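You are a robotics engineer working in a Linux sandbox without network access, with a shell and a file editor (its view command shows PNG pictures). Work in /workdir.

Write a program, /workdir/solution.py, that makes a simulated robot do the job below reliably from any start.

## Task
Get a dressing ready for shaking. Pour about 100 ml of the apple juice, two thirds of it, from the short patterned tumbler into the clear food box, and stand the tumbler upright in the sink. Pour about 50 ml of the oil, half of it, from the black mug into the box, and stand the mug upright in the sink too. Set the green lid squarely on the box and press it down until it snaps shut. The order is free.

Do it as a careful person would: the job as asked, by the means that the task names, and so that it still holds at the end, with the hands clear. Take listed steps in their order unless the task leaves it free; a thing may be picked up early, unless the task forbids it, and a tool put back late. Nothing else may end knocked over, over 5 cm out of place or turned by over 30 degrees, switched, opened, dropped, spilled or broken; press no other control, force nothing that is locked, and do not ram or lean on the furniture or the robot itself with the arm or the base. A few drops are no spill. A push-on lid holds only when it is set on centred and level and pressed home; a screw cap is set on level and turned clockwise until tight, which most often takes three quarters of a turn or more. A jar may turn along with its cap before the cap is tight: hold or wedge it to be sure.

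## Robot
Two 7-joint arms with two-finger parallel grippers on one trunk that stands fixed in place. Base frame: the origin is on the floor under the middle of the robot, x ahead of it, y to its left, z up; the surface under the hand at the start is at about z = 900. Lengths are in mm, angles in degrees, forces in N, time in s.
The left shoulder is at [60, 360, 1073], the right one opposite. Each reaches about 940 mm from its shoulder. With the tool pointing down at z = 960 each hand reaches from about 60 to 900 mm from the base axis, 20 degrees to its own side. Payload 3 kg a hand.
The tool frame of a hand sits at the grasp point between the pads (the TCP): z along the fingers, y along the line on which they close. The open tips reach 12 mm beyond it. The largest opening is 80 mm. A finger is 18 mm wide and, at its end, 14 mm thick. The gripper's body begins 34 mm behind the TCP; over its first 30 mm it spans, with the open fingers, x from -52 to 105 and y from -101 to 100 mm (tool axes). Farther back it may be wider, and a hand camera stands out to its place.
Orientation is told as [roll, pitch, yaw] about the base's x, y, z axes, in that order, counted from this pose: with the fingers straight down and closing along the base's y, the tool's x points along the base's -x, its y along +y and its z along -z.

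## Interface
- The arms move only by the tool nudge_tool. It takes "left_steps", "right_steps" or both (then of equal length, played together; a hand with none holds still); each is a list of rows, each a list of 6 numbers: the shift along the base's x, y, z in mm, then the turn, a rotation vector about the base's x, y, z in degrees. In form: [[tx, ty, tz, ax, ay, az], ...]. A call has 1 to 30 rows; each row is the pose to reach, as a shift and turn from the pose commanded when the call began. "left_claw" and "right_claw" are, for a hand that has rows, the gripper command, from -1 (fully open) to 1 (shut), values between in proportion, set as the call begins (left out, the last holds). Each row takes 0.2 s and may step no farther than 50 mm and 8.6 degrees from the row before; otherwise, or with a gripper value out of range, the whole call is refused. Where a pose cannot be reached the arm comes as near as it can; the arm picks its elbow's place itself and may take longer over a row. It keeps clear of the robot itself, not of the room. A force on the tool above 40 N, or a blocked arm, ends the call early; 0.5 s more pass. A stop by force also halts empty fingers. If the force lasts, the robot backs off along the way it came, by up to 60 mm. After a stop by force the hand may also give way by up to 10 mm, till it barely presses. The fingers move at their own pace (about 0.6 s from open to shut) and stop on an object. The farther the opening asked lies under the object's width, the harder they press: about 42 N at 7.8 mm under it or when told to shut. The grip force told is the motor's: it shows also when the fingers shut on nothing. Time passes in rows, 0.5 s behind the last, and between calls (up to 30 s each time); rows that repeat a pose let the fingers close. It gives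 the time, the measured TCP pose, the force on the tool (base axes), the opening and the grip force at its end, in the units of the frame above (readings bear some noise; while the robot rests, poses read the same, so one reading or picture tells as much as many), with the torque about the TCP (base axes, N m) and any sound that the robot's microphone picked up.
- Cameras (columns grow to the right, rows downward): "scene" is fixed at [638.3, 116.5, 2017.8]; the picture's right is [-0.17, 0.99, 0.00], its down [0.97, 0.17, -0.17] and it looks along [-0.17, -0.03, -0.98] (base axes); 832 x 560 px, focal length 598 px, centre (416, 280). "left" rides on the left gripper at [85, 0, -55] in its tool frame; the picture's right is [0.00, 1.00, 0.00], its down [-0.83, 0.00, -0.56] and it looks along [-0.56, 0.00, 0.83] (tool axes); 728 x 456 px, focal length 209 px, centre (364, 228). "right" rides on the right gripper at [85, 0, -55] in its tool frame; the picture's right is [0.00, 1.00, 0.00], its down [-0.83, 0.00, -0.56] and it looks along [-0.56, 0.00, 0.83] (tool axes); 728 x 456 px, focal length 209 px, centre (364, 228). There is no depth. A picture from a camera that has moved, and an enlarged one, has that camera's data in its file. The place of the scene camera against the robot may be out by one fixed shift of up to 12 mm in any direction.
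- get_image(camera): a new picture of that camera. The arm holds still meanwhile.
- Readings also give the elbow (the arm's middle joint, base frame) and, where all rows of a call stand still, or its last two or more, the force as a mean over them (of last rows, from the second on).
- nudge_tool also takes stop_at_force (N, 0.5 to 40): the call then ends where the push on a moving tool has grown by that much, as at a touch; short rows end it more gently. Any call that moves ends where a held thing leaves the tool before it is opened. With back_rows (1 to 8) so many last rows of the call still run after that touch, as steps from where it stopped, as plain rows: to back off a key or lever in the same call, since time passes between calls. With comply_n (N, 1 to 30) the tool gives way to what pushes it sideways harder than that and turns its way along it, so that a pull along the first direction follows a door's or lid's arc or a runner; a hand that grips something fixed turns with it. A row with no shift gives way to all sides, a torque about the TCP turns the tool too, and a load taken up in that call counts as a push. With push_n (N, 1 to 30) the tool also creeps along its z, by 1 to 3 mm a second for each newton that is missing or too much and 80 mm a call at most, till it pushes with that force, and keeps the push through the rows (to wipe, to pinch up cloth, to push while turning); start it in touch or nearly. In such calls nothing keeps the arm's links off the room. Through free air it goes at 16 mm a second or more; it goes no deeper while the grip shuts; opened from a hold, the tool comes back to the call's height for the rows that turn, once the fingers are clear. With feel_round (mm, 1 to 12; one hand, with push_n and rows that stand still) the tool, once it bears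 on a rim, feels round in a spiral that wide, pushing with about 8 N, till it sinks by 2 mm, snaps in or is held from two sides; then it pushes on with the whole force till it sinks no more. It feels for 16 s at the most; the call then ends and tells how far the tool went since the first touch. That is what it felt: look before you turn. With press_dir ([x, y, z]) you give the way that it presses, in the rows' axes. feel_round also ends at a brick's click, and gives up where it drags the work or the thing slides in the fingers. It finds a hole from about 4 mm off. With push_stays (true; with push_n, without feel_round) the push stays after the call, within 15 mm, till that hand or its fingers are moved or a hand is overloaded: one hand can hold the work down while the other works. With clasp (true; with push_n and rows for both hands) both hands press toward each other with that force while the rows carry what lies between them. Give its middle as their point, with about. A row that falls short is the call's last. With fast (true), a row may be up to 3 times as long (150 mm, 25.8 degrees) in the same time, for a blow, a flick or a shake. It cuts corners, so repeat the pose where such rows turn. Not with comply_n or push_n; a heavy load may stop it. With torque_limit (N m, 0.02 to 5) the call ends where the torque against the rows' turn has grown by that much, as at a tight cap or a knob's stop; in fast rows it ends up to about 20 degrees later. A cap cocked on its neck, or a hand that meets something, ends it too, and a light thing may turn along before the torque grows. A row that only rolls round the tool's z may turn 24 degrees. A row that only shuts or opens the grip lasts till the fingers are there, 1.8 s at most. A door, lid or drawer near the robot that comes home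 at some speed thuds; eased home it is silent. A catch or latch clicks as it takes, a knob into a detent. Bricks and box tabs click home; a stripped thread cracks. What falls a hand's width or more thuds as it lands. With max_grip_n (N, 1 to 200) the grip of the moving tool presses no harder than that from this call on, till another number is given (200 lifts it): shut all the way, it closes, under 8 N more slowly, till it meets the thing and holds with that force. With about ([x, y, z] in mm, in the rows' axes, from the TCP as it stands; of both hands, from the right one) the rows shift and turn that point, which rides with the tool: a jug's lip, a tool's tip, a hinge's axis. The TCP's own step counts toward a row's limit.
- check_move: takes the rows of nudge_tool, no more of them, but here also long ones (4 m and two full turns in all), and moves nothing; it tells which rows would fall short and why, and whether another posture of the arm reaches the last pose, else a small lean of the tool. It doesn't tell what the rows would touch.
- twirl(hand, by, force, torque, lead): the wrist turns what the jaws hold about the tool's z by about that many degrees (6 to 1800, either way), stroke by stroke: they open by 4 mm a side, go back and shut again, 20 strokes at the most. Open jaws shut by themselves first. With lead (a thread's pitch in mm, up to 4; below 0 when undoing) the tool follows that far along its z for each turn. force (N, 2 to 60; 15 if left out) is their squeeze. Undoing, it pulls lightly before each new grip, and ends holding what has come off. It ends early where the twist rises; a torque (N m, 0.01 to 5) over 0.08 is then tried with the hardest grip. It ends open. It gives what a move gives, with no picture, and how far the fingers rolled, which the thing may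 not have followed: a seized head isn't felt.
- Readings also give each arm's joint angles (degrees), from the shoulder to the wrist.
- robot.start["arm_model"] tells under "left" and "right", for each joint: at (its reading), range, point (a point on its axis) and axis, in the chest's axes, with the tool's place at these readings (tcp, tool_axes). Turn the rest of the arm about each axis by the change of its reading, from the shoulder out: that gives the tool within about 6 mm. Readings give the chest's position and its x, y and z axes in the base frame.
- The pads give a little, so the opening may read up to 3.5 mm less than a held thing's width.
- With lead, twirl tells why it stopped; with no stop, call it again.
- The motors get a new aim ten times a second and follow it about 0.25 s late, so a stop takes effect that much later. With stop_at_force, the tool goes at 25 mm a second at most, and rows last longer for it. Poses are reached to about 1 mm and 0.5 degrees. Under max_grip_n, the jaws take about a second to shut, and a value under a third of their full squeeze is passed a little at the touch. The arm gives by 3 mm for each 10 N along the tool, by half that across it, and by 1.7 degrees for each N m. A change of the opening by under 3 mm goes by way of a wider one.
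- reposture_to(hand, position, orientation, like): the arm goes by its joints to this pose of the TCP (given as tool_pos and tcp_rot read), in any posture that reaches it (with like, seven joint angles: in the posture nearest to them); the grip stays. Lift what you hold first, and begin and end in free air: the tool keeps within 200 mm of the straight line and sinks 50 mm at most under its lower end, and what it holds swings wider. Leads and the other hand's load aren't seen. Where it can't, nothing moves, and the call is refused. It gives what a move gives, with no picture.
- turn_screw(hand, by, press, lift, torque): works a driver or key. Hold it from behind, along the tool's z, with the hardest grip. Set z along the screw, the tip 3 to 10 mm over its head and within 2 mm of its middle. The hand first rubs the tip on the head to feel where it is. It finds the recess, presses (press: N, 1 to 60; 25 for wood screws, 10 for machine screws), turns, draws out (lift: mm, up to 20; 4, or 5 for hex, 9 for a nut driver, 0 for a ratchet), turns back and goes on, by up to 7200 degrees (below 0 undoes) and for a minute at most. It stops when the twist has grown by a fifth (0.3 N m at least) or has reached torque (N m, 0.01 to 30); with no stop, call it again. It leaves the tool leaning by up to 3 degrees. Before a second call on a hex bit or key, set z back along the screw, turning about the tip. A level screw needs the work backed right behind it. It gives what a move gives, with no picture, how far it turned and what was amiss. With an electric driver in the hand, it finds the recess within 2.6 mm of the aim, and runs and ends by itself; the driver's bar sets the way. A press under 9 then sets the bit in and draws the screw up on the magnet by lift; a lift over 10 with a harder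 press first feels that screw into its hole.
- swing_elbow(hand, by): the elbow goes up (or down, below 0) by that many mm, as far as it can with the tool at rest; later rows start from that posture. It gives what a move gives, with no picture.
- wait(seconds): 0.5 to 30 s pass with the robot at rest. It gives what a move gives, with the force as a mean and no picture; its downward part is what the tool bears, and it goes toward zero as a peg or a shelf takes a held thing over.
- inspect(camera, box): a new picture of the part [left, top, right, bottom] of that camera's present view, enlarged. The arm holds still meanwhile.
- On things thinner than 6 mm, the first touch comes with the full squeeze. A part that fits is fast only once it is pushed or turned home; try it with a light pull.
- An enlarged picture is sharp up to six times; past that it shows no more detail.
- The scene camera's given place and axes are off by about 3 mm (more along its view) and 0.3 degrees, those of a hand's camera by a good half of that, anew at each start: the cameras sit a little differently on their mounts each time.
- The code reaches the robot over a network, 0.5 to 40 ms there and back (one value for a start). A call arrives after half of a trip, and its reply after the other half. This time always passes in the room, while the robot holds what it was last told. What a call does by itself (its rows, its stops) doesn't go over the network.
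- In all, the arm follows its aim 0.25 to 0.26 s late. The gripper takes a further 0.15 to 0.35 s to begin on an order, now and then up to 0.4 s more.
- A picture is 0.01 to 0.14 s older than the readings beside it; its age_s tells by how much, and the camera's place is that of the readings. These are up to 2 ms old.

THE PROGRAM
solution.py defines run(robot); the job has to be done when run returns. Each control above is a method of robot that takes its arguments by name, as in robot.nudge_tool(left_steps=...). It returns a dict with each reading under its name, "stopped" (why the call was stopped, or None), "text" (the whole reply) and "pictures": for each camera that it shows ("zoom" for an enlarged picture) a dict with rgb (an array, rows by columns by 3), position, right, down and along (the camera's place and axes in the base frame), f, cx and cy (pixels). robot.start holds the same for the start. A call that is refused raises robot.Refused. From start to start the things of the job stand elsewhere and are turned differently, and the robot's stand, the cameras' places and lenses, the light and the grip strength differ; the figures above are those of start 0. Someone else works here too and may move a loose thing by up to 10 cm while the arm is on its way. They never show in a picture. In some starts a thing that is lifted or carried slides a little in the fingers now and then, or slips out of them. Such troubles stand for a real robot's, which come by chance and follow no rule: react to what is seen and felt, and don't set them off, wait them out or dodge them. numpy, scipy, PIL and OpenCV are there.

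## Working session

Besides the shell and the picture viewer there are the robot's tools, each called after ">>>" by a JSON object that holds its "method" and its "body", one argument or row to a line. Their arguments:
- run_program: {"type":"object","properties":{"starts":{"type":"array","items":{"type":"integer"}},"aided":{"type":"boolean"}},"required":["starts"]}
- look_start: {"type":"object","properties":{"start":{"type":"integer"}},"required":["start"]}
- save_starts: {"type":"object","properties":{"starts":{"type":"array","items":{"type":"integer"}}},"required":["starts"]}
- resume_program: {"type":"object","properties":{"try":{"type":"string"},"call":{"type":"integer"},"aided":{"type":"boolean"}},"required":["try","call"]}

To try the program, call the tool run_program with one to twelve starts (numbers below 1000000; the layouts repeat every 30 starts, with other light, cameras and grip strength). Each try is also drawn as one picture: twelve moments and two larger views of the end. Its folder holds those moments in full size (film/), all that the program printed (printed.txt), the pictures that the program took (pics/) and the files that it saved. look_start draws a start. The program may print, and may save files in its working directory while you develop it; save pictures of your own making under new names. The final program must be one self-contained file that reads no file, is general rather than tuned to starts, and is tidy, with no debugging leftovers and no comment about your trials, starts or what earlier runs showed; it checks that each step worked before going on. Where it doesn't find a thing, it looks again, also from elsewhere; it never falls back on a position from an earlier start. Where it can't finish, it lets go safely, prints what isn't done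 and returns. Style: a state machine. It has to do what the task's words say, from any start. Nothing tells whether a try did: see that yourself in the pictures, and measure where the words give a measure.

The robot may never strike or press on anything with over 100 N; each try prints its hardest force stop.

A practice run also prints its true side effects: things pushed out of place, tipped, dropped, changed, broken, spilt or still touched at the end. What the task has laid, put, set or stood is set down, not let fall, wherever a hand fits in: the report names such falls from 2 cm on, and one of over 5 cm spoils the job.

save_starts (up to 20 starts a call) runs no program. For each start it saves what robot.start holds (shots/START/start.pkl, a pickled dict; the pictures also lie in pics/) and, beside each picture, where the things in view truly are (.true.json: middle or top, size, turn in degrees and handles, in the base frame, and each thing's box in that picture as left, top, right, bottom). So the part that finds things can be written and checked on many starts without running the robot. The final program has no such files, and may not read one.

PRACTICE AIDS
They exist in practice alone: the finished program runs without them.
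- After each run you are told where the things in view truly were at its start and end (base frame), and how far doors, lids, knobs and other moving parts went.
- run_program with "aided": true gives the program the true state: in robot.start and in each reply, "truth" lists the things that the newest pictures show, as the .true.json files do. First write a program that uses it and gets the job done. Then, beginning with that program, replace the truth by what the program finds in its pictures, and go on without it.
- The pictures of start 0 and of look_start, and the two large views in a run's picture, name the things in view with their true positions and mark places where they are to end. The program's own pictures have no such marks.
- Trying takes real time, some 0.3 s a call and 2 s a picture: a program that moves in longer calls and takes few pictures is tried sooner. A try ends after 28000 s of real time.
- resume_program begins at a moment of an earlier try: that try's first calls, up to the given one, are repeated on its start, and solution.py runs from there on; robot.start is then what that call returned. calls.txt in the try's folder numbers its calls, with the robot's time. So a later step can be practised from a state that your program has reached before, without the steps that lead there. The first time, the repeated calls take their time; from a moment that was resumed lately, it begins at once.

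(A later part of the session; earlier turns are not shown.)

```bash
cd /workdir; sed -n 420,860p solution.py
```

```text
    def __init__(self):
        self.places = {}

    def clearance(self, spheres, ignore=()):
        """ignore names what is meant to be touched; the counter then only counts as a little lower."""
        points, z = spheres[..., :3], spheres[..., 2]
        nearest = z - COUNTER + (15 if "counter" in ignore else 0)
        if "sink" in self.places:
            inside = np.maximum(-self.places["sink"].gap(points, (165, 205), 50), 0)
            nearest = np.where(inside > 0, np.hypot(inside, np.maximum(nearest, 0)), nearest)
        for place, half, corner, top in self.solids(ignore):
            side, above = place.gap(points, half, corner), z - top
            outside = np.hypot(np.maximum(side, 0), np.maximum(above, 0))
            nearest = np.minimum(nearest, outside + np.minimum(np.maximum(side, above), 0))
        return (nearest - spheres[..., 3]).min(-1)

    def solids(self, ignore):
        for name, (x, y, radius, top) in COLUMNS.items():
            if name not in ignore:
                yield Place(np.array([x, y])), (radius, radius), radius, top
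        for name, place in self.places.items():
            if name not in ignore:
                foot = COUNTER if name == "sink" else self.foot(place)
                for along, length, width, corner, height in SOLIDS[name.split()[0]]:
                    yield Place(place.point(along)[:2], place.yaw), (length, width), corner, foot + height

    def foot(self, place):
        """The height of what a thing at this place stands on."""
        sunk = "sink" in self.places and self.places["sink"].gap(place.xy, (165, 205), 50) < 0
        return SINK_FLOOR if sunk else COUNTER

    def behind_edge(self, xy):
        """How far a spot lies behind the counter's front edge."""
        sink = self.places.get("sink")
        return (xy - sink.xy) @ heading(sink.yaw)[:2] + 385 if sink else np.inf

    def on_open_counter(self, xy):
        return self.behind_edge(xy) > 0 and all(
            self.places[name].gap(xy, half, 50) > 0
            for name, half in (("sink", (190, 230)), ("drainer", (160, 135))) if name in self.places)


class Kinematics:
    """Predicts the postures that an arm takes along paths, for many paths at once."""

    def __init__(self, model, chest):
        self.rest = np.radians(model["at"])
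        self.limits = np.radians(model["range"])
        self.points = np.array(model["point"]) + chest
        self.axes = np.array(model["axis"]) / np.linalg.norm(model["axis"], axis=1)[:, None]
        self.tcp = np.array(model["tcp"]) + chest
        self.tool = np.array(model["tool_axes"]).T
        self.cross = np.array([np.cross(np.eye(3), axis) for axis in self.axes])

    def forward(self, joints):
        change = (joints - self.rest)[..., None, None]
        steps = np.eye(3) + np.sin(change) * self.cross + (1 - np.cos(change)) * (self.cross @ self.cross)
        rotation, shift = np.tile(np.eye(3), (len(joints), 1, 1)), 0.0
        points, axes = [], []
        for k in range(7):
            points.append(rotation @ self.points[k] + shift)
            axes.append(rotation @ self.axes[k])
            rotation = rotation @ steps[:, k]
            shift = points[k] - rotation @ self.points[k]
        return rotation @ self.tcp + shift, rotation @ self.tool, np.stack(points, 1), np.stack(axes, 1)

    def step(self, joints, position, tool_axes):
        """The least joint motion to a pose: new joints, their ease in degrees, forearm spheres."""
        for _ in range(3):
            tcp, tool, points, axes = self.forward(joints)
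            jacobian = np.concatenate([np.cross(axes, tcp[:, None] - points) / 1000, axes], 2)
            error = np.c_[(position - tcp) / 1000, np.radians(turn_between(tool, tool_axes))]
            square = jacobian.transpose(0, 2, 1) @ jacobian
            move = jacobian @ np.linalg.solve(square + 1e-4 * np.eye(6), error[..., None])
            joints = joints + np.clip(move[..., 0], -0.4, 0.4)
        to_limit = np.degrees(np.minimum(joints - self.limits[:, 0], self.limits[:, 1] - joints)).min(1)
        to_singular = 400 * np.sqrt(np.maximum(np.linalg.eigvalsh(square)[:, 0], 0)) - 8
        ease = np.minimum(to_limit, to_singular) - 1000 * np.linalg.norm(error, axis=1)
        wrist, side = points[:, 5], axes[:, 5]
        inward = -np.sign(self.points[0, 1]) * side
        centres = [wrist + (points[:, 3] - wrist) * part for part in (0, 0.3, 0.6, 1)]
        centres += [wrist + 65 * inward, wrist + 55 * inward - 100 * axes[:, 4] * np.sign(
            np.sum(axes[:, 4] * (wrist - points[:, 3]), 1))[:, None]]
        centres = np.stack(centres, 1)
        return joints, ease, np.concatenate([centres, np.full(centres.shape[:2] + (1,), 60.0)], 2)


def rate_paths(arm, room, paths, load=None, ignore=(), joints=None, steps=8):
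    """Clearance and ease of each leg of each path (a list of poses), and the joints at its end.

    load holds spheres in the tool frame for what the hand carries, one set for each path.
    """
    paths = np.asarray(paths, float)
    count = len(paths)
    body = np.tile(HAND_SPHERES, (count, 1, 1))
    if load is not None:
        body = np.concatenate([body, np.broadcast_to(load, (count,) + np.shape(load)[-2:])], 1)
    joints = np.broadcast_to(arm.joints if joints is None else joints, (count, 7))
    clearance, ease = np.full((2, count, paths.shape[1] - 1), np.inf)
    for leg in range(paths.shape[1] - 1):
        for part in np.arange(1, steps + 1) / steps:
            poses = paths[:, leg] + part * (paths[:, leg + 1] - paths[:, leg])
            axes = axes_of(poses)
            joints, easy, forearm = arm.kinematics.step(joints, poses[:, :3], axes)
            spheres = body.copy()
            spheres[..., :3] = body[..., :3] @ axes.transpose(0, 2, 1) + poses[:, None, :3]
            clear = room.clearance(np.concatenate([spheres, forearm], 1), (*ignore, arm.name))
            clearance[:, leg] = np.minimum(clearance[:, leg], clear)
            ease[:, leg] = np.minimum(ease[:, leg], easy)
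    return clearance, ease, joints


def merit(clearance, ease, wanted=25.0):
    """About 0 for a roomy path that is easy to follow; below -3 where it touches or jams."""
    tight = np.maximum(1 - clearance / wanted, 0) ** 2
    hard = np.maximum(1 - ease / 25.0, 0) ** 2
    return -3 * (tight.max(-1) + hard.max(-1)) - 0.2 * (tight.mean(-1) + hard.mean(-1))


def passable(clearance, ease):
    """Whether a route can be taken. Its first leg leads straight up from where the hand already is."""
    return clearance[1:].min() > 2 and ease[1:].min() > -3


def routes(start, end, lift=0.0):
    """Ways from one pose to another: up, across (straight or bowed toward the robot) and down."""
    ways = []
    for z in (1025, 1065, 1110, 1160, 1215):
        first, last = at_height(start, max(z, start[2] + lift)), at_height(end, max(z, end[2]))
        for bow in (0, 110):
            middle = shifted((first + last) / 2, (-bow, 0, 0))
            ways.append([start, first, middle, last, end])
    return np.array(ways)


def length_of(paths):
    legs = np.diff(paths, axis=-2)
    return (np.linalg.norm(legs[..., :3], axis=-1) + 2 * np.linalg.norm(legs[..., 3:], axis=-1)).sum(-1)


@dataclass
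class Hold:
    """A pinch on a cup's rim, told for the upright cup from the middle of the rim."""
    cup: Cup
    side: float  # bearing of the pinch
    tcp: np.ndarray
    axes: np.ndarray
    handle: float

    @classmethod
    def pinch(cls, cup, place, side, sense, lean):
        out = heading(side)
        closing = sense * out
        axes = np.c_[np.cross(closing, -UP), closing, -UP]
        axes = turn(np.cross(UP, out) * cup.taper) @ axes @ turn([0, lean, 0])
        depth = min(cup.depth, 29 - 0.35 * lean)  # a leaning gripper comes nearer to the rim
        wall = cup.radius - 2 - depth * np.tan(np.radians(cup.taper))
        return cls(cup, side, wall * out - depth * UP, axes, place.yaw)

    def spheres(self):
        cup = self.cup
        foot = cup.radius - cup.height * np.tan(np.radians(cup.taper))
        spheres = [beads(circle(foot - 6, 12), 6 - cup.height, 6), beads(circle(cup.radius - 8, 12), -8, 9),
                   [(0, 0, -cup.height / 2, cup.radius - 2)]]
        if cup is MUG:
            spheres.append([np.r_[heading(self.handle) * 60 - z * UP, 15] for z in (22, 52)])
        spheres = np.vstack(spheres)
        spheres[:, :3] = (spheres[:, :3] - self.tcp) @ self.axes
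        return spheres

    def standing(self, arm, xy, foot, spin=0.0):
        """The pose of the tool when the cup stands at xy."""
        rotation = turn(spin * UP)
        return arm.pose_for(np.r_[xy, foot + self.cup.height] + rotation @ self.tcp, rotation @ self.axes)

    def righted(self, pose):
        """The pose turned so that the cup is upright."""
        spin = pose_of(pose[:3], axes_of(pose) @ self.axes.T @ FINGERS_DOWN, 0)[3]
        return pose_of(pose[:3], turn(spin * UP) @ self.axes, pose[3])

    def viewing(self, arm, xy, z, spin):
        """A pose at height z, with the cup upright, from which the camera sees a box at xy beside the cup."""
        axes = turn(spin * UP) @ self.axes
        camera, sight = axes @ CAMERA, axes @ [-0.12, 0.2 * np.sign(self.tcp @ self.axes[:, 1]), 1]
        way = (BOX_TOP - z - camera[2]) / sight[2]
        return arm.pose_for(np.r_[xy, BOX_TOP] - camera - way * sight, axes)


@dataclass
class Pour:
    """Tipping a held cup along the box, so that all that runs down its wall lands in the box too."""
    hold: Hold
    box: Place
    toward: float  # bearing of the stream
    lip_aside: float  # of the lip from the point opposite the pinch

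    READY, STEEPEST = 25.0, 78.0

    @property
    def spin(self):
        return self.toward - (self.hold.side + 180 + self.lip_aside)

    def poses(self, arm, tilts):
        cup, toward = self.hold.cup, heading(self.toward)
        from_lip = turn(self.spin * UP) @ self.hold.tcp - cup.radius * toward
        poses = []
        for tilt in (self.READY, *tilts):
            tip = turn(np.cross(UP, toward) * tilt)
            height = BOX_TOP + 26 + cup.height * np.cos(np.radians(min(tilt + cup.taper, 76)))
            position = self.box.point(z=height) + 28 * toward + tip @ from_lip
            axes = tip @ turn(self.spin * UP) @ self.hold.axes
            poses.append(pose_of(position, axes, poses[-1][3]) if poses else arm.pose_for(position, axes))
        return np.array(poses[1:])


def pour_options(hold, box):
    options = []
    for toward in box.yaw + np.array([0, 180, -18, 18, 162, 198]):
        for aside in (-45, 45):
            if hold.cup is not MUG or abs(wrap(hold.side + 180 + aside - hold.handle)) >= 70:
                options.append(Pour(hold, box, toward, aside))
    return options


def pour_cost(pour, failed=()):
    """Tipping askew to the box counts against a pour, and more so a like one having failed."""
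    alike = [other for other in failed
             if other.lip_aside == pour.lip_aside and abs(wrap(other.toward - pour.toward)) < 30]
    return abs(wrap(pour.toward - pour.box.yaw, 180)) / 60 + 1.5 * len(alike)


def plan_pinch(arm, room, cup):
    """The pinch that is clear of the neighbours and lets the arm pour afterwards."""
    place, box = room.places[cup.name], room.places["box"]
    sides = place.yaw + np.array([-110, -90, -70, -55, 55, 70, 90, 110]) if cup is MUG else np.arange(0, 360, 5)
    holds = [Hold.pinch(cup, place, side, sense, lean)
             for side in sides for sense in (-1, 1) for lean in (0, 9, 17)]
    grips = np.array([hold.standing(arm, place.xy, room.foot(place)) for hold in holds])
    paths = [[at_height(arm.pose, 1150), at_height(grip, 1150), grip] for grip in grips]
    clearance, ease, joints = rate_paths(arm, room, paths, ignore=[cup.name], steps=12)
    scores = merit(clearance[:, 1:], ease[:, 1:], 18.0) - 0.002 * np.abs(grips[:, 5])
    scores -= [0.15 * (cup.depth + hold.tcp[2]) for hold in holds]  # a deep pinch holds best
    best = [k for k in np.argsort(-scores) if clearance[k, 1:].min() > 1 and ease[k, 1:].min() > 0][:16]
    if not best:
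        raise Trouble(f"no room to take the {cup.name}")
    cases = [(k, pour) for k in best for pour in pour_options(holds[k], box)]
    paths = []
    for k, pour in cases:
        tipping = pour.poses(arm, (Pour.READY, 50, Pour.STEEPEST))
        paths.append([grips[k], at_height(grips[k], 1120), at_height(tipping[0], 1120), *tipping])
    index = [k for k, _ in cases]
    clearance, ease, _ = rate_paths(arm, room, paths, np.array([holds[k].spheres() for k in index]),
                                    [cup.name], joints[index])
    totals = 1.5 * scores[index] + merit(clearance[:, 2:], ease[:, 2:], 18.0)
    totals -= [pour_cost(pour) for _, pour in cases]
    choice = index[np.argmax(totals)]
    return holds[choice]


def plan_pour(arm, room, hold, failed):
    """The best way to tip the held cup over the box, and the route there."""
    cases, paths = [], []
    for pour in pour_options(hold, room.places["box"]):
        tipping = pour.poses(arm, (Pour.READY, 50, Pour.STEEPEST))
        for route in routes(arm.pose, tipping[0]):
            cases.append(pour)
            paths.append([*route, *tipping[1:]])
    paths = np.array(paths)
    clearance, ease, _ = rate_paths(arm, room, paths, hold.spheres(), [hold.cup.name], steps=10)
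    clearance[:, 3:] += 15  # the cup is meant to come near the box
    scores = merit(clearance[:, 1:], ease, 35.0) - length_of(paths) / 4000
    scores -= [pour_cost(pour, failed) for pour in cases]
    k = np.argmax(scores)
    if not passable(clearance[k], ease[k]):
        raise Trouble("no way to tip the cup over the box")
    return cases[k], paths[k, 1:5]


def plan_set_down(arm, room, hold):
    """A spot in the front of the sink, off the drain and with room for the hand, and the route there."""
    sink = room.places["sink"]
    spots, paths = [], []
    for along, across in ((-65, 85), (-75, 65), (-50, 105)):
        spot = sink.point(along, across * hold.cup.sink_side)[:2]
        for spin in range(0, 360, 20):
            end = hold.standing(arm, spot, SINK_FLOOR, spin)
            above = at_height(end, COUNTER + hold.cup.height + 40)
            for route in routes(arm.pose, above, lift=25):
                spots.append(Place(spot, hold.handle + spin))
                paths.append([*route, end])
    paths = np.array(paths)
    clearance, ease, _ = rate_paths(arm, room, paths, hold.spheres(), [hold.cup.name])
    scores = merit(clearance[:, 1:], ease, 35.0) - length_of(paths) / 4000
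    k = np.argmax(scores)
    if not passable(clearance[k], ease[k]):
        raise Trouble("no way into the sink")
    return spots[k], paths[k, 1:]


def lid_spheres(held):
    local = beads(outline(78, 40, 21, 16), 0, 12)
    return np.c_[held.points(local[:, :3]), local[:, 3]]


@dataclass
class LidPinch:
    """A pinch on the raised border of one of the lid's long sides.

    The lid's x points to its tab, and a box's yaw to the end that the tab is to lie on.
    """
    side: int
    sense: int

    PRESS = 2.5  # how far the fingers go on after the touch

    @property
    def held(self):
        """The lid's frame in the tool's frame, once the fingers have shut."""
        axes = FINGERS_DOWN @ turn(90 * (1 - self.sense) * UP)
        return Frame(np.array([0, -43.3 * self.side * self.sense, 17.7]), axes)

    def spheres(self):
        return lid_spheres(self.held)

    def taking(self, arm, lid):
        """The pose at which the inner finger meets the lid."""
        tool = lid @ Frame(np.array([0, 43.0 * self.side, 16.7]), turn([-4 * self.side, 0, 0]) @ self.held.axes.T)
        return arm.pose_for(tool.origin, tool.axes)

    def viewing(self, arm, box):
        """A pose from which the camera sees the box beside the held lid."""
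        position = box.point(25 * self.sense, -68 * self.side, BOX_TOP + 85)
        return arm.pose_for(position, turn(box.yaw * UP) @ self.held.axes.T)

    def laying(self, arm, box, held):
        """The pose that lays the lid on the rim a little off, its skirt outside at the near corner."""
        tool = Place(box.point(5.3, 4.0 * self.side)[:2], box.yaw).frame(LID_ON_RIM) @ held.inverse()
        return arm.pose_for(tool.origin, tool.axes)


LID_PINCHES = [LidPinch(side, sense) for side in (1, -1) for sense in (1, -1)]


@dataclass
class Turnover:
    """Righting a lid that lies upside down.

    The right hand offers it by the skirt; the left one pinches a corner top and bottom, and rolls it over.
    """
    pinch: LidPinch
    end: int  # of the lid, at which the offered corner lies
    passed: bool = False  # to the left hand

    PRESS = 0.5
    OUT, SLOPE = 100.0, 20.0  # bearing of the offered corner, and by how much it points up
    MEETING = np.array([430.0, -230.0, 1085.0, OUT - 90, SLOPE - 90, 0.0])  # the left hand's pose on it

    @property
    def side(self):
        """The side of the right tool's y to which the lid stands out."""
        return -self.pinch.side * self.pinch.sense

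    @property
    def held(self):
        """The lid's frame in the right tool's frame."""
        return Frame(np.array([0, 47.3 * self.side, 10.0]), np.eye(3))

    def spheres(self):
        return lid_spheres(self.held)

    def taking(self, arm, lid):
        return self.pinch.taking(arm, lid @ Frame(6.5 * UP, turn([180, 0, 0])))

    def offering(self, arm):
        tip = turn(self.SLOPE * heading(self.OUT - 90))
        axes = tip @ turn((self.OUT - (90 - 35 * self.end) * self.side) * UP) @ FINGERS_DOWN
        bend = self.held.points([-55.6 * self.end, 18.8 * self.side, 0])
        return arm.pose_for(self.MEETING[:3] - 21 * tip @ heading(self.OUT) - axes @ bend, axes)

    def in_left_hand(self, right):
        """The lid's frame in the left tool's frame."""
        return Frame.of(self.MEETING).inverse() @ Frame.of(self.offering(right)) @ self.held

    def laying(self, arm, xy):
        """Poses of the left hand at which the righted lid slopes down to the counter near xy."""
        return [arm.pose_for(np.r_[xy + shift, COUNTER + 89] - 55 * heading(toward),
                             axes_of([0, 0, 0, toward - 90, 56, 0]))
                for toward in range(-150, -29, 20) for shift in ((0, 0), (40, 0), (0, -60), (-60, 0))]


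def nudge_poses(arm, box, end, side, near_yaw):
    """Where shut fingers begin and end a push on that corner of the lid, toward the middle."""
    diagonal = box.yaw + bearing((end, side))
    corner = box.point(76.2 * end, 40.2 * side, BOX_TOP + 7)
    poses = [arm.pose_for(corner, turn(yaw * UP) @ FINGERS_DOWN) for yaw in (diagonal, diagonal + 180)]
    pose = min(poses, key=lambda pose: abs(pose[3] - near_yaw))
    return shifted(pose, 22 * heading(diagonal)), shifted(pose, -4 * heading(diagonal))


def unsteadiness(touches, lid, box):
    """A lid that rests on the box bears a touch best on the side toward the box's middle."""
    raised = lid is not None and lid.origin[2] > COUNTER + 25
    return np.linalg.norm(touches[:, :2] - box.xy, axis=1) / 40 if raised else 0.0


def plan_lid(arm, room, pinches, lid=None):
    """The pinch and the way round that leave the hand most room; no pinch if the lying lid offers none."""
    box = room.places["box"]
    cases = [(pinch, Place(box.xy, box.yaw + more)) for pinch in pinches for more in (0, 180)]
    paths = []
    for pinch, end in cases:
        start = pinch.taking(arm, lid) if lid else arm.pose
        laying = pinch.laying(arm, end, pinch.held)
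        nudging = nudge_poses(arm, end, 1, pinch.side, laying[3])[0]
        high = [at_height(pose, BOX_TOP + 85) for pose in (start, laying, nudging)]
        paths.append([arm.pose, high[0], start, high[0], pinch.viewing(arm, end), high[1], laying, high[2], nudging])
    paths = np.array(paths)
    clearance, ease, _ = rate_paths(arm, room, paths, ignore=["lid", "box", "counter"])
    clearance[:, :3] = rate_paths(arm, room, paths[:, :4], ignore=["lid", "counter"])[0]
    scores = merit(clearance, ease, 30.0) - length_of(paths) / 4000 - unsteadiness(paths[:, 2], lid, box)
    for k, (pinch, _) in enumerate(cases):  # the lid is best held over the counter, not over the floor
        scores[k] += min(room.behind_edge((Frame.of(paths[k, 4]) @ pinch.held).origin[:2]) - 100, 0) / 60
    k = np.argmax(scores)
    return cases[k] if lid is None or passable(clearance[k, :3], ease[k, :3]) else (None, box)


def plan_turnover(arm, room, lid):
    """The pinch on the skirt from which the way to the left hand is shortest; None if there is no room."""
    cases = [Turnover(pinch, end) for pinch in LID_PINCHES for end in (1, -1)]
    paths = []
    for turnover in cases:
        start = turnover.taking(arm, lid)
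        paths.append([arm.pose, at_height(start, 1025), start, at_height(start, 1025), turnover.offering(arm)])
    paths = np.array(paths)
    clearance, ease, _ = rate_paths(arm, room, paths, ignore=["lid", "counter"])
    scores = merit(clearance[:, 1:], ease[:, 1:], 15.0) - length_of(paths[:, 3:]) / 300
    k = np.argmax(scores - unsteadiness(paths[:, 2], lid, room.places["box"]))
    return cases[k] if passable(clearance[k, :3], ease[k, :3]) else None
```

```bash
cd /workdir; sed -n 860,1200p solution.py
```

```text
# ------------------------------------------------------------------------------------ motion

UNDER_CAMERA = [182, 60, 546, 288]  # the part of the picture to enlarge when looking straight down


class Arm:
    """One arm: keeps track of its commanded pose and moves it smoothly."""

    def __init__(self, robot, name):
        self.robot, self.name = robot, name
        self.kinematics = Kinematics(robot.start["arm_model"][name], np.array(robot.start["chest position"]))
        self.side = 1 if name == "left" else -1
        self.reply = robot.start
        self.heard_snap = False
        self.pose = self.measured()

    def read(self, key):
        return np.array(self.reply[f"{self.name}_{key}"], float)

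    @property
    def joints(self):
        return np.radians(self.read("joint angles"))

    @property
    def width(self):
        return float(self.read("grip_width"))

    def pose_for(self, position, axes):
        """The pose, with its yaw wound so that the last joint stays in its range."""
        return pose_of(position, axes, bearing(position - self.kinematics.points[0]) - 45 * self.side)

    def measured(self, near_yaw=None):
        axes = Rotation.from_euler("xyz", self.read("tcp_rot"), degrees=True).as_matrix() @ FINGERS_DOWN
        if near_yaw is None:
            return self.pose_for(self.read("tool_pos"), axes)
        return pose_of(self.read("tool_pos"), axes, near_yaw)

    def play(self, poses, opening=None, **options):
        """Runs poses as rows. Returns why the robot stopped early, or None."""
        for first in range(0, len(poses), 30):
            chunk = np.array(poses[first:first + 30])
            rows = np.c_[chunk[:, :3] - self.pose[:3], turn_between(axes_of(self.pose), axes_of(chunk))]
            arguments = {f"{self.name}_steps": rows.tolist(), **options}
            if opening is not None:
                arguments[f"{self.name}_claw"] = 1 - opening / 40
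            self.reply = self.robot.nudge_tool(**arguments)
            self.heard_snap |= "snap" in self.reply["text"]
            self.pose = chunk[-1]
            reached = self.measured(self.pose[3])
            astray = np.linalg.norm(reached[:3] - self.pose[:3]) > 6 or np.abs(reached - self.pose)[3:].max() > 3
            stopped = self.reply["stopped"]
            if not stopped and (astray or "out of reach" in self.reply["text"]):
                stopped = "fell short"
            if stopped:
                self.pose = reached
                return stopped
        return None

    def rows_to(self, goals, speed, spin):
        """Rows through the goals, setting off and arriving gently. Speeds are per second."""
        keys = np.vstack([self.pose, goals])
        legs = np.diff(keys, axis=0)
        times = np.maximum(np.linalg.norm(legs[:, :3], axis=1) / speed,
                           (np.abs(legs[:, 3]) + np.linalg.norm(legs[:, 4:], axis=1)) / spin)
        clock = np.r_[0, np.cumsum(times + 1e-6)]
        count = int(np.ceil(clock[-1] / 0.2)) + 2
        pace = np.minimum(np.minimum(np.arange(1, count + 1), np.arange(count, 0, -1)) / 3, 1)
        moments = np.cumsum(pace) / pace.sum() * clock[-1]
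        return np.stack([np.interp(moments, clock, column) for column in keys.T], 1)

    def move(self, goals, speed=230.0, spin=40.0, opening=None):
        rows = self.rows_to(goals, speed, spin)
        calls = int(np.ceil(len(rows) / 26))
        for stage in np.array_split(rows, calls):
            stopped = self.play(rows if calls == 1 else self.rows_to(stage, speed, spin), opening)
            if stopped:
                raise Trouble(f"the {self.name} hand stopped on its way: {stopped}")

    def feel(self, goal, force, speed=25.0):
        """Goes slowly toward the goal. Returns whether it touched something on the way."""
        stopped = self.play(self.rows_to([goal], speed, 10.0), stop_at_force=force)
        if stopped and "force" not in stopped:
            raise Trouble(f"the {self.name} hand stopped on its way: {stopped}")
        return stopped is not None

    def grip(self, opening):
        self.play([self.pose] * 5, opening)

    def weigh(self, seconds):
        """The grams that the hand bears."""
        self.reply = self.robot.wait(seconds=seconds)
        return -self.read("mean force")[2] * GRAMS_PER_N

    def rise(self, z):
        """Goes straight up to that height, or as far as the arm reaches."""
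        self.play(self.rows_to([at_height(self.pose, max(z, self.pose[2]))], 100.0, 10.0))

    def reach(self, room, goals, load=None, ignore=(), then=None, short=0.0, low=False, **options):
        """Moves by the roomiest route to the handiest of the goals, if there is one. Returns whether.

        then is a pose that is to follow; short is how far above the goal to stop; low favours low routes.
        """
        ways = np.concatenate([routes(self.pose, goal) for goal in goals])
        clearance, ease, _ = rate_paths(self, room, ways, load, ignore)
        lengths = length_of(ways) + (16 * ways[:, 1, 2] if low else 0)
        if then is not None:
            lengths += 3 * length_of(np.stack(np.broadcast_arrays(ways[:, -1], then), 1))
        best = np.argmax(merit(clearance[:, 1:], ease, 30.0) - lengths / 4000)
        if not passable(clearance[best], ease[best]):
            return False
        self.move([*ways[best, 1:-1], shifted(ways[best, -1], short * UP)], **options)
        return True

    def travel(self, room, goal, load=None, ignore=(), **options):
        if not self.reach(room, [goal], load, ignore, **options):
            raise Trouble(f"no clear way for the {self.name} hand")

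    def unwind(self, position):
        """Goes by the joints to that spot, fingers down, in the posture that the arm began in."""
        self.reply = self.robot.reposture_to(hand=self.name, position=position, orientation=[0, 0, 0],
                                             like=list(self.robot.start[f"{self.name}_joint angles"]))
        self.pose = self.measured()

    def camera_over(self, point):
        """Poses at which the camera stands at the point and looks nearly straight down."""
        turns = [axes_of([0, 0, 0, yaw, 0, 20]) for yaw in range(0, 360, 30)]
        return [self.pose_for(point - axes @ CAMERA, axes) for axes in turns]

    def picture(self, zoomed=False):
        if zoomed:
            reply = self.robot.inspect(camera=self.name, box=UNDER_CAMERA)
        else:
            reply = self.robot.get_image(camera=self.name)
        return View(reply["pictures"]["zoom" if zoomed else self.name])


# ----------------------------------------------------------------------------------- the job

# Hand, pose, and the middle of the stretch of counter that its camera shows from there.
LOOKOUTS = [("right", (440, -280, 1240, 0, 0, 15), (480, -220)),
            ("left", (440, 400, 1240, 0, 0, 15), (550, 400)),
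            ("left", (570, 90, 1240, 0, 0, 0), (720, -20))]
PARKED = {"left": (450, 430, 1220, 0, 0, 0), "right": (330, -640, 1280, 0, 0, 0)}
CAMERA_HEIGHT = {"tumbler": 1270, "mug": 1215, "box": 1215, "lid": 1170}
ROUND_ABOUT = np.array([(0, 0), (-90, 0), (0, 130), (0, -130), (90, 0)])
LID_SEATED = BOX_TOP + 22.0  # fingertips press the middle of a seated lid with the TCP under this height
TRIES = 6


class Job:
    """The state machine: each state is a method that returns the next state."""

    def __init__(self, robot):
        self.robot = robot
        self.arms = {name: Arm(robot, name) for name in PARKED}
        self.left, self.right = self.arms["left"], self.arms["right"]
        self.room = Room()
        self.leads = {}  # for each thing, the spots where it may be
        self.waiting = [TUMBLER, MUG]
        self.cup = self.tipping = None
        self.hold = self.lid_pinch = None  # how the left hand holds a cup, and the right one the lid
        self.lid_spot = None  # where the survey found the lid
        self.turnover = None  # set while an upside-down lid is being righted
        self.taken_from = None  # the pose at which the held thing was gripped
        self.tab = UP  # the way that the lid's tab pointed when it was last held
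        self.corners = []  # of the lid on the box, yet to be nudged
        self.full = {}  # grams borne before any pouring
        self.poured = {TUMBLER: 0.0, MUG: 0.0}
        self.failures = 0
        self.failed_pours = []
        self.to_do = ["pour the juice", "stand the tumbler in the sink", "pour the oil",
                      "stand the mug in the sink", "snap the lid on"]

    def run(self):
        state = self.survey
        while state:
            try:
                state = state()
            except (Trouble, self.robot.Refused) as trouble:
                print(f"{state.__name__}: {trouble}")
                state = self.after_trouble(state)
        print("Not done: " + ", ".join(self.to_do) if self.to_do else "All done.")

    def tick_off(self, step):
        if step in self.to_do:
            self.to_do.remove(step)

    def park(self, arm):
        goal = np.array(PARKED[arm.name], float)
        if np.abs(arm.pose - goal).max() > 5 and not arm.reach(self.room, [goal]):
            arm.rise(goal[2])
            arm.unwind(goal[:3].tolist())

    # Looking

    def looks(self, name):
        return tumbler_looks(self.poured[TUMBLER]) if name == "tumbler" else LOOKS[name]

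    def spot(self, view, name, centre, reach=125):
        """Where the picture shows the thing, on the counter or (a cup) in the sink; else None."""
        looks, room = self.looks(name), self.room
        lid = sight_lid(view, centre) if name == "lid" else None
        if lid:
            return lid.place
        for foot in (COUNTER, SINK_FLOOR) if name in ("tumbler", "mug") else (COUNTER,):
            for place, score in locate([view], looks, centre, reach, foot, count=2):
                unmoved = name == "box" and distance(place.xy, room.places[name].xy) < 10
                possible = room.on_open_counter(place.xy) if foot == COUNTER else room.foot(place) == foot
                if possible and score >= looks.sure * (0.75 if unmoved else 1):
                    return place
        return None

    def stands(self, view, name, within):
        """Whether the picture shows the thing where the room has it."""
        looks, place = self.looks(name), self.room.places[name]
        found, score = locate([view], looks, place.xy, 2 * within, self.room.foot(place))[0]
        return score >= 0.6 * looks.sure and distance(found.xy, place.xy) < within

    def find(self, arm, name):
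        """Looks down on each lead, then round about. Returns a close picture of the thing."""
        for centre in [lead + shift for shift in ROUND_ABOUT for lead in self.leads[name]]:
            for _ in range(3):
                if not arm.reach(self.room, arm.camera_over(np.r_[centre, CAMERA_HEIGHT[name]]), opening=80):
                    break
                view = arm.picture(zoomed=True)
                place = self.spot(view, name, centre)
                if place is None:
                    break
                self.room.places[name], self.leads[name] = place, [place.xy]
                if distance(place.xy, centre) < 40:
                    return view
                centre = place.xy
        raise Trouble(f"the {name} is nowhere to be seen")

    def survey(self):
        """Finds the fixtures, and leads for the loose things; a second time from other spots."""
        shift = np.array([(0, 0, 0), (-70, 50, 30), (50, -50, 30), (-40, -60, 60)][self.failures % 4])
        views = []
        for hand, pose, field in LOOKOUTS:
            arm = self.arms[hand]
            arm.move([shifted(np.array(pose, float), shift)], opening=80)
            views.append((arm.picture(), field + shift[:2]))
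            if arm is self.right:
                self.park(arm)
        self.room = Room()
        for name in ("sink", "drainer", "box", "lid", "mug", "tumbler"):
            found = [(score, place) for view, field in views
                     for place, score in locate([view], self.looks(name), field, 280, count=3)
                     if score > 0.75 * LOOKS[name].sure and self.room.on_open_counter(place.xy)]
            if not found:
                raise Trouble(f"the {name} is nowhere to be seen")
            found.sort(key=lambda pair: -pair[0])
            self.room.places[name] = found[0][1]
            self.leads[name] = [place.xy for _, place in found[:4]]
        self.lid_spot = self.leads["lid"][0]
        return self.next_thing

    def note_neighbours(self, view, centre):
        """Adds the bottles and glasses round the centre to the room, and corrects the drainer."""
        places = self.room.places
        for kind in ("bottle", "glass"):
            for place, score in reversed(locate([view], LOOKS[kind], centre, 190, count=3)):
                if score >= LOOKS[kind].sure and distance(place.xy, centre) > 60:
                    known = [name for name in places
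                             if name.startswith(kind) and distance(places[name].xy, place.xy) < 58]
                    places[known[0] if known else f"{kind} {len(places)}"] = place
        place, score = locate([view], LOOKS["drainer"], places["drainer"].xy, 70)[0]
        if score >= LOOKS["drainer"].sure:
            places["drainer"] = place

    def find_handle(self, view):
        mug, arm = self.room.places["mug"], self.left
        evidence = handle_evidence(view, mug.xy)
        for shift in ROUND_ABOUT[1:] * 0.4:
            angles = 1.5 * np.arange(len(evidence))
            mug.yaw = angles[np.argmax(evidence)]
            if evidence.max() > 1.5 * evidence[np.abs(wrap(angles - mug.yaw)) > 30].max():
                return
            if arm.reach(self.room, arm.camera_over(np.r_[mug.xy + shift, CAMERA_HEIGHT["mug"]])):
                evidence = evidence + handle_evidence(arm.picture(zoomed=True), mug.xy)
        raise Trouble("the mug's handle is not to be made out")

    def next_thing(self):
        self.failures, self.failed_pours = 0, []
        self.cup = self.waiting.pop(0) if self.waiting else None
        if self.cup:
            return self.take_cup
        if any(step.startswith("pour") for step in self.to_do):
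            return self.finish
        return self.take_lid

    # The cups

    def take_cup(self):
        arm, room, cup = self.left, self.room, self.cup
        view = self.find(arm, cup.name)
        place = room.places[cup.name]
        if room.foot(place) == SINK_FLOOR and f"pour the {cup.liquid}" not in self.to_do:
            self.tick_off(f"stand the {cup.name} in the sink")
            return self.next_thing
        if cup is MUG:
            self.find_handle(view)
        else:
            self.note_neighbours(arm.picture(), place.xy)
        hold = plan_pinch(arm, room, cup)
        grip = hold.standing(arm, place.xy, room.foot(place))
        for way in ([at_height(arm.pose, 1150), at_height(grip, 1150)], [shifted(grip, 50 * UP)]):
            arm.move(way, opening=24)
            if not self.stands(arm.picture(), cup.name, 12):
                raise Trouble(f"the {cup.name} is no longer where it was")
        if arm.feel(grip, 6):
            raise Trouble(f"the fingers met something on their way to the {cup.name}")
        arm.grip(0)
        self.hold, self.taken_from = hold, arm.pose
        if not self.holds_cup():
            raise Trouble(f"the fingers missed the {cup.name}'s wall")
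        del room.places[cup.name]
        arm.move([shifted(arm.pose, 25 * UP)], speed=80)
        return self.aim if f"pour the {cup.liquid}" in self.to_do else self.stand_in_sink

    def aim(self):
        """Looks at the box afresh and brings the cup over it, ready to pour."""
        arm, room, hold = self.left, self.room, self.hold
        _, route = plan_pour(arm, room, hold, self.failed_pours)
        for shift, z in [(0, 1068)] + [(0.7 * shift, 1125) for shift in ROUND_ABOUT]:
            xy = room.places["box"].xy + shift
            views = [hold.viewing(arm, xy, z, spin) for spin in range(0, 360, 30)]
            if arm.reach(room, views, hold.spheres(), then=route[-1], speed=150, spin=35):
                found = self.spot(arm.picture(), "box", xy)
                if found:
                    room.places["box"] = found
                    self.tipping, route = plan_pour(arm, room, hold, self.failed_pours)
                    arm.move(route, speed=150, spin=30)
                    return self.pour
        raise Trouble("the box is nowhere to be seen")

    def weigh_cup(self):
        grams = self.left.weigh(self.cup.weighing)
        if not self.holds_cup():
            raise Trouble(f"the {self.cup.name} has left the fingers")
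```

```bash
cd /workdir; sed -n 1200,1500p solution.py
```

```text
            raise Trouble(f"the {self.cup.name} has left the fingers")
        return grams

    def check_box(self):
        """The cup may hide the box by now, so only seeing it somewhere else counts."""
        box = self.room.places["box"]
        found, score = locate([self.left.picture()], LOOKS["box"], box.xy, 125)[0]
        if score > 0.8 * LOOKS["box"].sure and distance(found.xy, box.xy) > 15:
            raise Trouble("the box is no longer where it was")

    def pour(self):
        """Tips the cup farther each time, and weighs it in between."""
        arm, cup = self.left, self.cup
        if cup in self.full:
            self.poured[cup] = (self.full[cup] - self.weigh_cup()) / cup.density
        else:
            self.full[cup] = (self.weigh_cup() + self.weigh_cup()) / 2
        if not self.failures:
            self.check_box()
        tilt = cup.tilt - 9
        while self.poured[cup] < 0.93 * cup.dose:
            if tilt > 100:
                raise Trouble(f"no more {cup.liquid} comes out")
            tipping = np.r_[np.arange(30, tilt - 14, 6), np.linspace(tilt - 14, tilt, 5), np.full(20, tilt)]
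            for tilts in (tipping, np.linspace(tilt, Pour.READY, 12)[1:]):
                stopped = arm.play(self.tipping.poses(arm, tilts))
                if stopped:
                    self.failed_pours.append(self.tipping)
                    raise Trouble(f"the pour was cut short: {stopped}")
            self.poured[cup] = (self.full[cup] - self.weigh_cup()) / cup.density
            tilt += np.clip(0.92 * (cup.dose - self.poured[cup]) / cup.ml_per_degree, 1, 10)
        print(f"Poured {self.poured[cup]:.0f} ml of {cup.liquid}.")
        self.tick_off(f"pour the {cup.liquid}")
        return self.stand_in_sink

    def stand_in_sink(self):
        arm, room, cup = self.left, self.room, self.cup
        place, route = plan_set_down(arm, room, self.hold)
        arm.move([*route[:-1], shifted(route[-1], 30 * UP)], speed=150, spin=35)
        if not arm.feel(shifted(route[-1], -20 * UP), 3, speed=15):
            raise Trouble(f"the {cup.name} did not meet the sink's floor")
        self.let_go(arm)
        room.places[cup.name], self.leads[cup.name] = place, [place.xy]
        arm.rise(COUNTER + 110)
        if not self.stands(arm.picture(), cup.name, 25):
            return self.take_cup
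        self.tick_off(f"stand the {cup.name} in the sink")
        return self.next_thing

    def let_go(self, arm):
        arm.grip(24)
        if self.lid_pinch:
            self.tab = axes_of(arm.pose) @ self.lid_pinch.held.axes[:, 0]
        self.hold = self.lid_pinch = None
        arm.rise(arm.pose[2] + 45)

    # The lid

    def find_lid(self):
        """The lid's frame. Lying flat on the counter it rests on its tab, which raises that end."""
        view = self.find(self.right, "lid")
        lid = sight_lid(view, self.room.places["lid"].xy)
        if lid is None:
            raise Trouble("the lid's outline is not to be made out")
        flat = lid.tilt < 8 and lid.origin[2] < COUNTER + 24
        if lid.axes[:, 0] @ (UP if flat else self.tab) < 0:
            lid = lid.turned(180 * UP)
        return lid.place.frame(LID_ON_COUNTER).turned([0, -2.7, 0]) if flat else lid

    def take_lid(self):
        """Pinches the lid by its border or, if it is upside down, by its skirt."""
        arm, room = self.right, self.room
        self.park(self.left)
        lid = self.find_lid()
        if lid.tilt < 4 and np.linalg.norm(lid.origin - room.places["box"].point(z=BOX_TOP)) < 10:
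            return self.press_lid
        upright = lid.tilt < 90
        pinch = plan_lid(arm, room, LID_PINCHES, lid)[0] if upright else plan_turnover(arm, room, lid)
        if pinch is None or abs(lid.tilt - 90) < 35:
            self.draw_flat(lid)
            raise Trouble("the lid could not be pinched as it lay")
        touch, out = pinch.taking(arm, lid), lid.axes[:, 2] * (1 if upright else -1)
        arm.travel(room, shifted(touch, 60 * out), ignore=["lid"], opening=30)
        again = sight_lid(arm.picture(), lid.origin[:2])
        if again is None or distance(again.origin, lid.origin) > 10:
            raise Trouble("the lid is no longer where it was")
        arm.move([shifted(touch, 15 * out)], speed=100)
        if not arm.feel(shifted(touch, -10 * out), 2, speed=10) or (arm.pose - touch)[:3] @ out > 8:
            raise Trouble("the fingers did not meet the lid where they should")
        arm.move([shifted(arm.pose, -pinch.PRESS * out)])
        arm.grip(0)
        if not (7 < arm.width < 16 if upright else 1 < arm.width < 5):
            raise Trouble("the fingers missed the lid's edge")
        self.lid_pinch, self.turnover = (pinch, None) if upright else (None, pinch)
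        self.taken_from = arm.pose
        del room.places["lid"]
        arm.move([shifted(arm.pose, (30 + 50 * np.linalg.norm(out[:2])) * UP)], speed=80)
        return self.lay_lid if upright else self.pass_lid

    def draw_flat(self, lid):
        """Draws the top of a lid that leans or stands on its edge toward free counter, till it lies down."""
        arm, room = self.right, self.room
        top = max(lid.points([(0, 50, 0), (0, -50, 0), (86, 0, 0), (-86, 0, 0)]), key=lambda point: point[2])
        ways = np.outer((1, -1), heading(bearing(lid.axes[:, 2])))
        for way in ways:
            lying = lid.origin + 70 * way
            if room.on_open_counter(lying[:2]) and room.clearance(np.r_[lying, 15][None], ["lid"]) > 0:
                start = np.r_[top[:2], max(top[2], BOX_TOP + 22) + 45] - 35 * way
                behind = [arm.pose_for(start, turn(bearing(closing) * UP) @ FINGERS_DOWN) for closing in ways]
                if arm.reach(room, behind, opening=0) and not arm.feel(shifted(arm.pose, -50 * UP), 2):
                    arm.feel(shifted(arm.pose, 90 * way), 3)
                    self.leads["lid"] = [lying[:2]]
                return

    def pass_lid(self):
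        """Passes the lid, which is upside down, from the right hand to the left one."""
        left, right, turnover = self.left, self.right, self.turnover
        right.travel(self.room, turnover.offering(right), turnover.spheres(), low=True, speed=130)
        left.travel(self.room, drawn_back(turnover.MEETING, 60), opening=60)
        if left.feel(turnover.MEETING, 3):
            raise Trouble("the left fingers met something on their way to the lid")
        left.grip(0)
        if not self.holds_corner():
            raise Trouble("the left fingers missed the lid")
        turnover.passed = True
        self.let_go(right)
        self.park(right)
        return self.right_lid

    def right_lid(self):
        """Rolls the lid over and lets it down on the counter, near where it first lay."""
        arm, turnover = self.left, self.turnover
        load = lid_spheres(turnover.in_left_hand(self.right))
        goals = turnover.laying(arm, self.lid_spot)
        if not arm.reach(self.room, goals, load, ["counter"], short=30, speed=130):
            raise Trouble("no room to lay the lid down")
        arm.feel(shifted(arm.pose, -45 * UP), 1.5, speed=15)
        arm.grip(80)
        self.turnover = None
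        toward = heading(bearing(axes_of(arm.pose)[:, 2]))
        self.leads["lid"] = [(arm.pose[:3] + 55 * toward)[:2]]
        arm.move([shifted(arm.pose, -40 * toward)], speed=40)
        return self.take_lid

    def lay_lid(self):
        """Measures box and lid in one picture, and lays the lid on the rim."""
        arm, room, pinch = self.right, self.room, self.lid_pinch
        _, box = plan_lid(arm, room, [pinch])
        arm.travel(room, pinch.viewing(arm, box), pinch.spheres(), low=True, speed=130)
        view = arm.picture()
        found = self.spot(view, "box", box.xy)
        if found is None:
            return self.search_box
        room.places["box"] = found = Place(found.xy, box.yaw + wrap(found.yaw - box.yaw, 180))
        if distance(found.xy, box.xy) > 20 or abs(found.yaw - box.yaw) > 15:
            raise Trouble("the box is no longer where it was")
        tool = Frame.of(arm.measured())
        lid, share = fit_lid(view, tool @ pinch.held)
        if share < 0.3:
            raise Trouble("the lid's outline is not to be made out")
        goal = pinch.laying(arm, found, tool.inverse() @ lid)
        goal[3] = arm.pose[3] + wrap(goal[3] - arm.pose[3])
        arm.move([at_height(goal, arm.pose[2]), shifted(goal, 15 * UP)], speed=100)
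        if not arm.feel(shifted(goal, -16 * UP), 1.5, speed=10):
            raise Trouble("the lid did not meet the box")
        self.corners = [(1, pinch.side), (-1, -pinch.side), (1, -pinch.side), (-1, pinch.side)]
        self.let_go(arm)
        return self.seat_lid

    def search_box(self):
        """Puts the lid back, which frees the camera's view, and looks for the box from above."""
        self.put_back(self.right, self.lid_pinch)
        self.leads["box"] = [self.room.places["box"].xy]
        self.find(self.right, "box")
        raise Trouble("the box was not to be seen beside the lid")

    def seat_lid(self):
        """Nudges the overhanging corner inward, so that the far skirt drops over the rim."""
        arm, box = self.right, self.room.places["box"]
        outside, inside = nudge_poses(arm, box, *self.corners.pop(0), arm.pose[3])
        arm.move([shifted(outside, 45 * UP)], opening=0)
        if arm.feel(outside, 3):
            raise Trouble("the fingers met something beside the lid")
        arm.feel(inside, 5, speed=10)
        arm.move([outside, shifted(outside, 45 * UP)], speed=80)
        return self.press_lid

    def press_lid(self):
        """Presses the middle of the lid till it snaps, harder if it lies seated but does not."""
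        arm, box = self.right, self.room.places["box"]
        over = np.r_[box.xy, BOX_TOP + 38, arm.pose[3], 0, 0]
        arm.move([at_height(over, arm.pose[2]), over], speed=100, opening=0)
        for force in (14, 21, 28):
            if not arm.feel(at_height(over, BOX_TOP + 2), force, speed=7.5):
                self.corners = []
                raise Trouble("there is no lid on the box")
            if arm.pose[2] > LID_SEATED:
                raise Trouble("the lid still rides on the rim")
            if arm.heard_snap:
                self.tick_off("snap the lid on")
                arm.rise(BOX_TOP + 60)
                return self.finish
        raise Trouble("the lid does not snap")

    # Recovering and ending

    def holds_cup(self):
        return self.hold is not None and 2 < self.left.width < 10

    def holds_lid(self):
        return self.lid_pinch is not None and 7 < self.right.width < 16

    def holds_corner(self):
        return 8 < self.left.width < 28

    def after_trouble(self, state):
        self.failures += 1
        if state == self.finish:
            return None
        if state == self.survey:
            return self.survey if self.failures < TRIES else self.finish
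        if self.failures > TRIES + 4:
            return self.finish
        if self.cup:
            return self.recover_cup
        return self.recover_turnover if self.turnover else self.recover_lid

    def back_off(self, arm, name, was_held):
        """Opens the empty hand and raises it. What it has lost is sought under it first."""
        if was_held:
            self.leads[name] = [arm.pose[:2], *self.leads[name][:1]]
        self.let_go(arm)
        arm.rise(COUNTER + 200)

    def recover_cup(self):
        arm, cup = self.left, self.cup
        if not self.holds_cup():
            self.back_off(arm, cup.name, self.hold is not None)
            return self.take_cup if self.failures <= TRIES else self.next_thing
        upright = self.hold.righted(arm.pose)
        if np.abs(upright - arm.pose).max() > 10:
            arm.move([shifted(upright, 40 * UP)], speed=80, spin=25)
        if self.failures <= TRIES and f"pour the {cup.liquid}" in self.to_do:
            return self.aim
        if self.failures <= TRIES + 2:
            return self.stand_in_sink
        self.put_back(arm, self.hold)
        self.room.places[cup.name] = Place(arm.pose[:2])
        return self.next_thing

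    def recover_lid(self):
        arm = self.right
        if self.holds_lid():
            arm.rise(BOX_TOP + 85)
            if self.failures <= TRIES:
                return self.lay_lid
            self.put_back(arm, self.lid_pinch)
        if self.corners:
            arm.rise(BOX_TOP + 55)
            return self.seat_lid
        self.back_off(arm, "lid", self.lid_pinch is not None)
        return self.take_lid if self.failures <= TRIES else self.finish

    def recover_turnover(self):
        left, turnover = self.left, self.turnover
        if turnover.passed and self.holds_corner():
            if self.failures <= TRIES:
                left.rise(COUNTER + 200)
                return self.right_lid
            left.feel(at_height(left.pose, COUNTER), 2)
        self.leads["lid"].append(turnover.MEETING[:2])
        left.grip(80)
        left.move([drawn_back(left.pose, 70)], speed=80)
        self.park(left)
        if not turnover.passed:
            self.put_back(self.right, turnover)
        self.turnover = None
        return self.recover_lid

    def put_back(self, arm, hold):
        """Sets the held thing down where it was taken from; straight below if there is no way there."""
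        arm.reach(self.room, [shifted(self.taken_from, 35 * UP)], hold.spheres(), low=True, speed=130)
        arm.feel(at_height(arm.pose, self.taken_from[2] - 15), 3, speed=15)
        self.let_go(arm)

    def finish(self):
        for arm in self.arms.values():
            self.park(arm)
        return None


def run(robot):
    Job(robot).run()
```

```bash
cd /workdir; python -m pyflakes solution.py; awk 'length>120' solution.py | wc -l; grep -n -i -E "DEV|log\(|truth|pickle|open\(" solution.py; cp -r src /tmp/src_049
```

```text
0
183:        logs = np.log(picture["rgb"].astype(np.float32) + 10)
python3.13: No module named pyflakes
```

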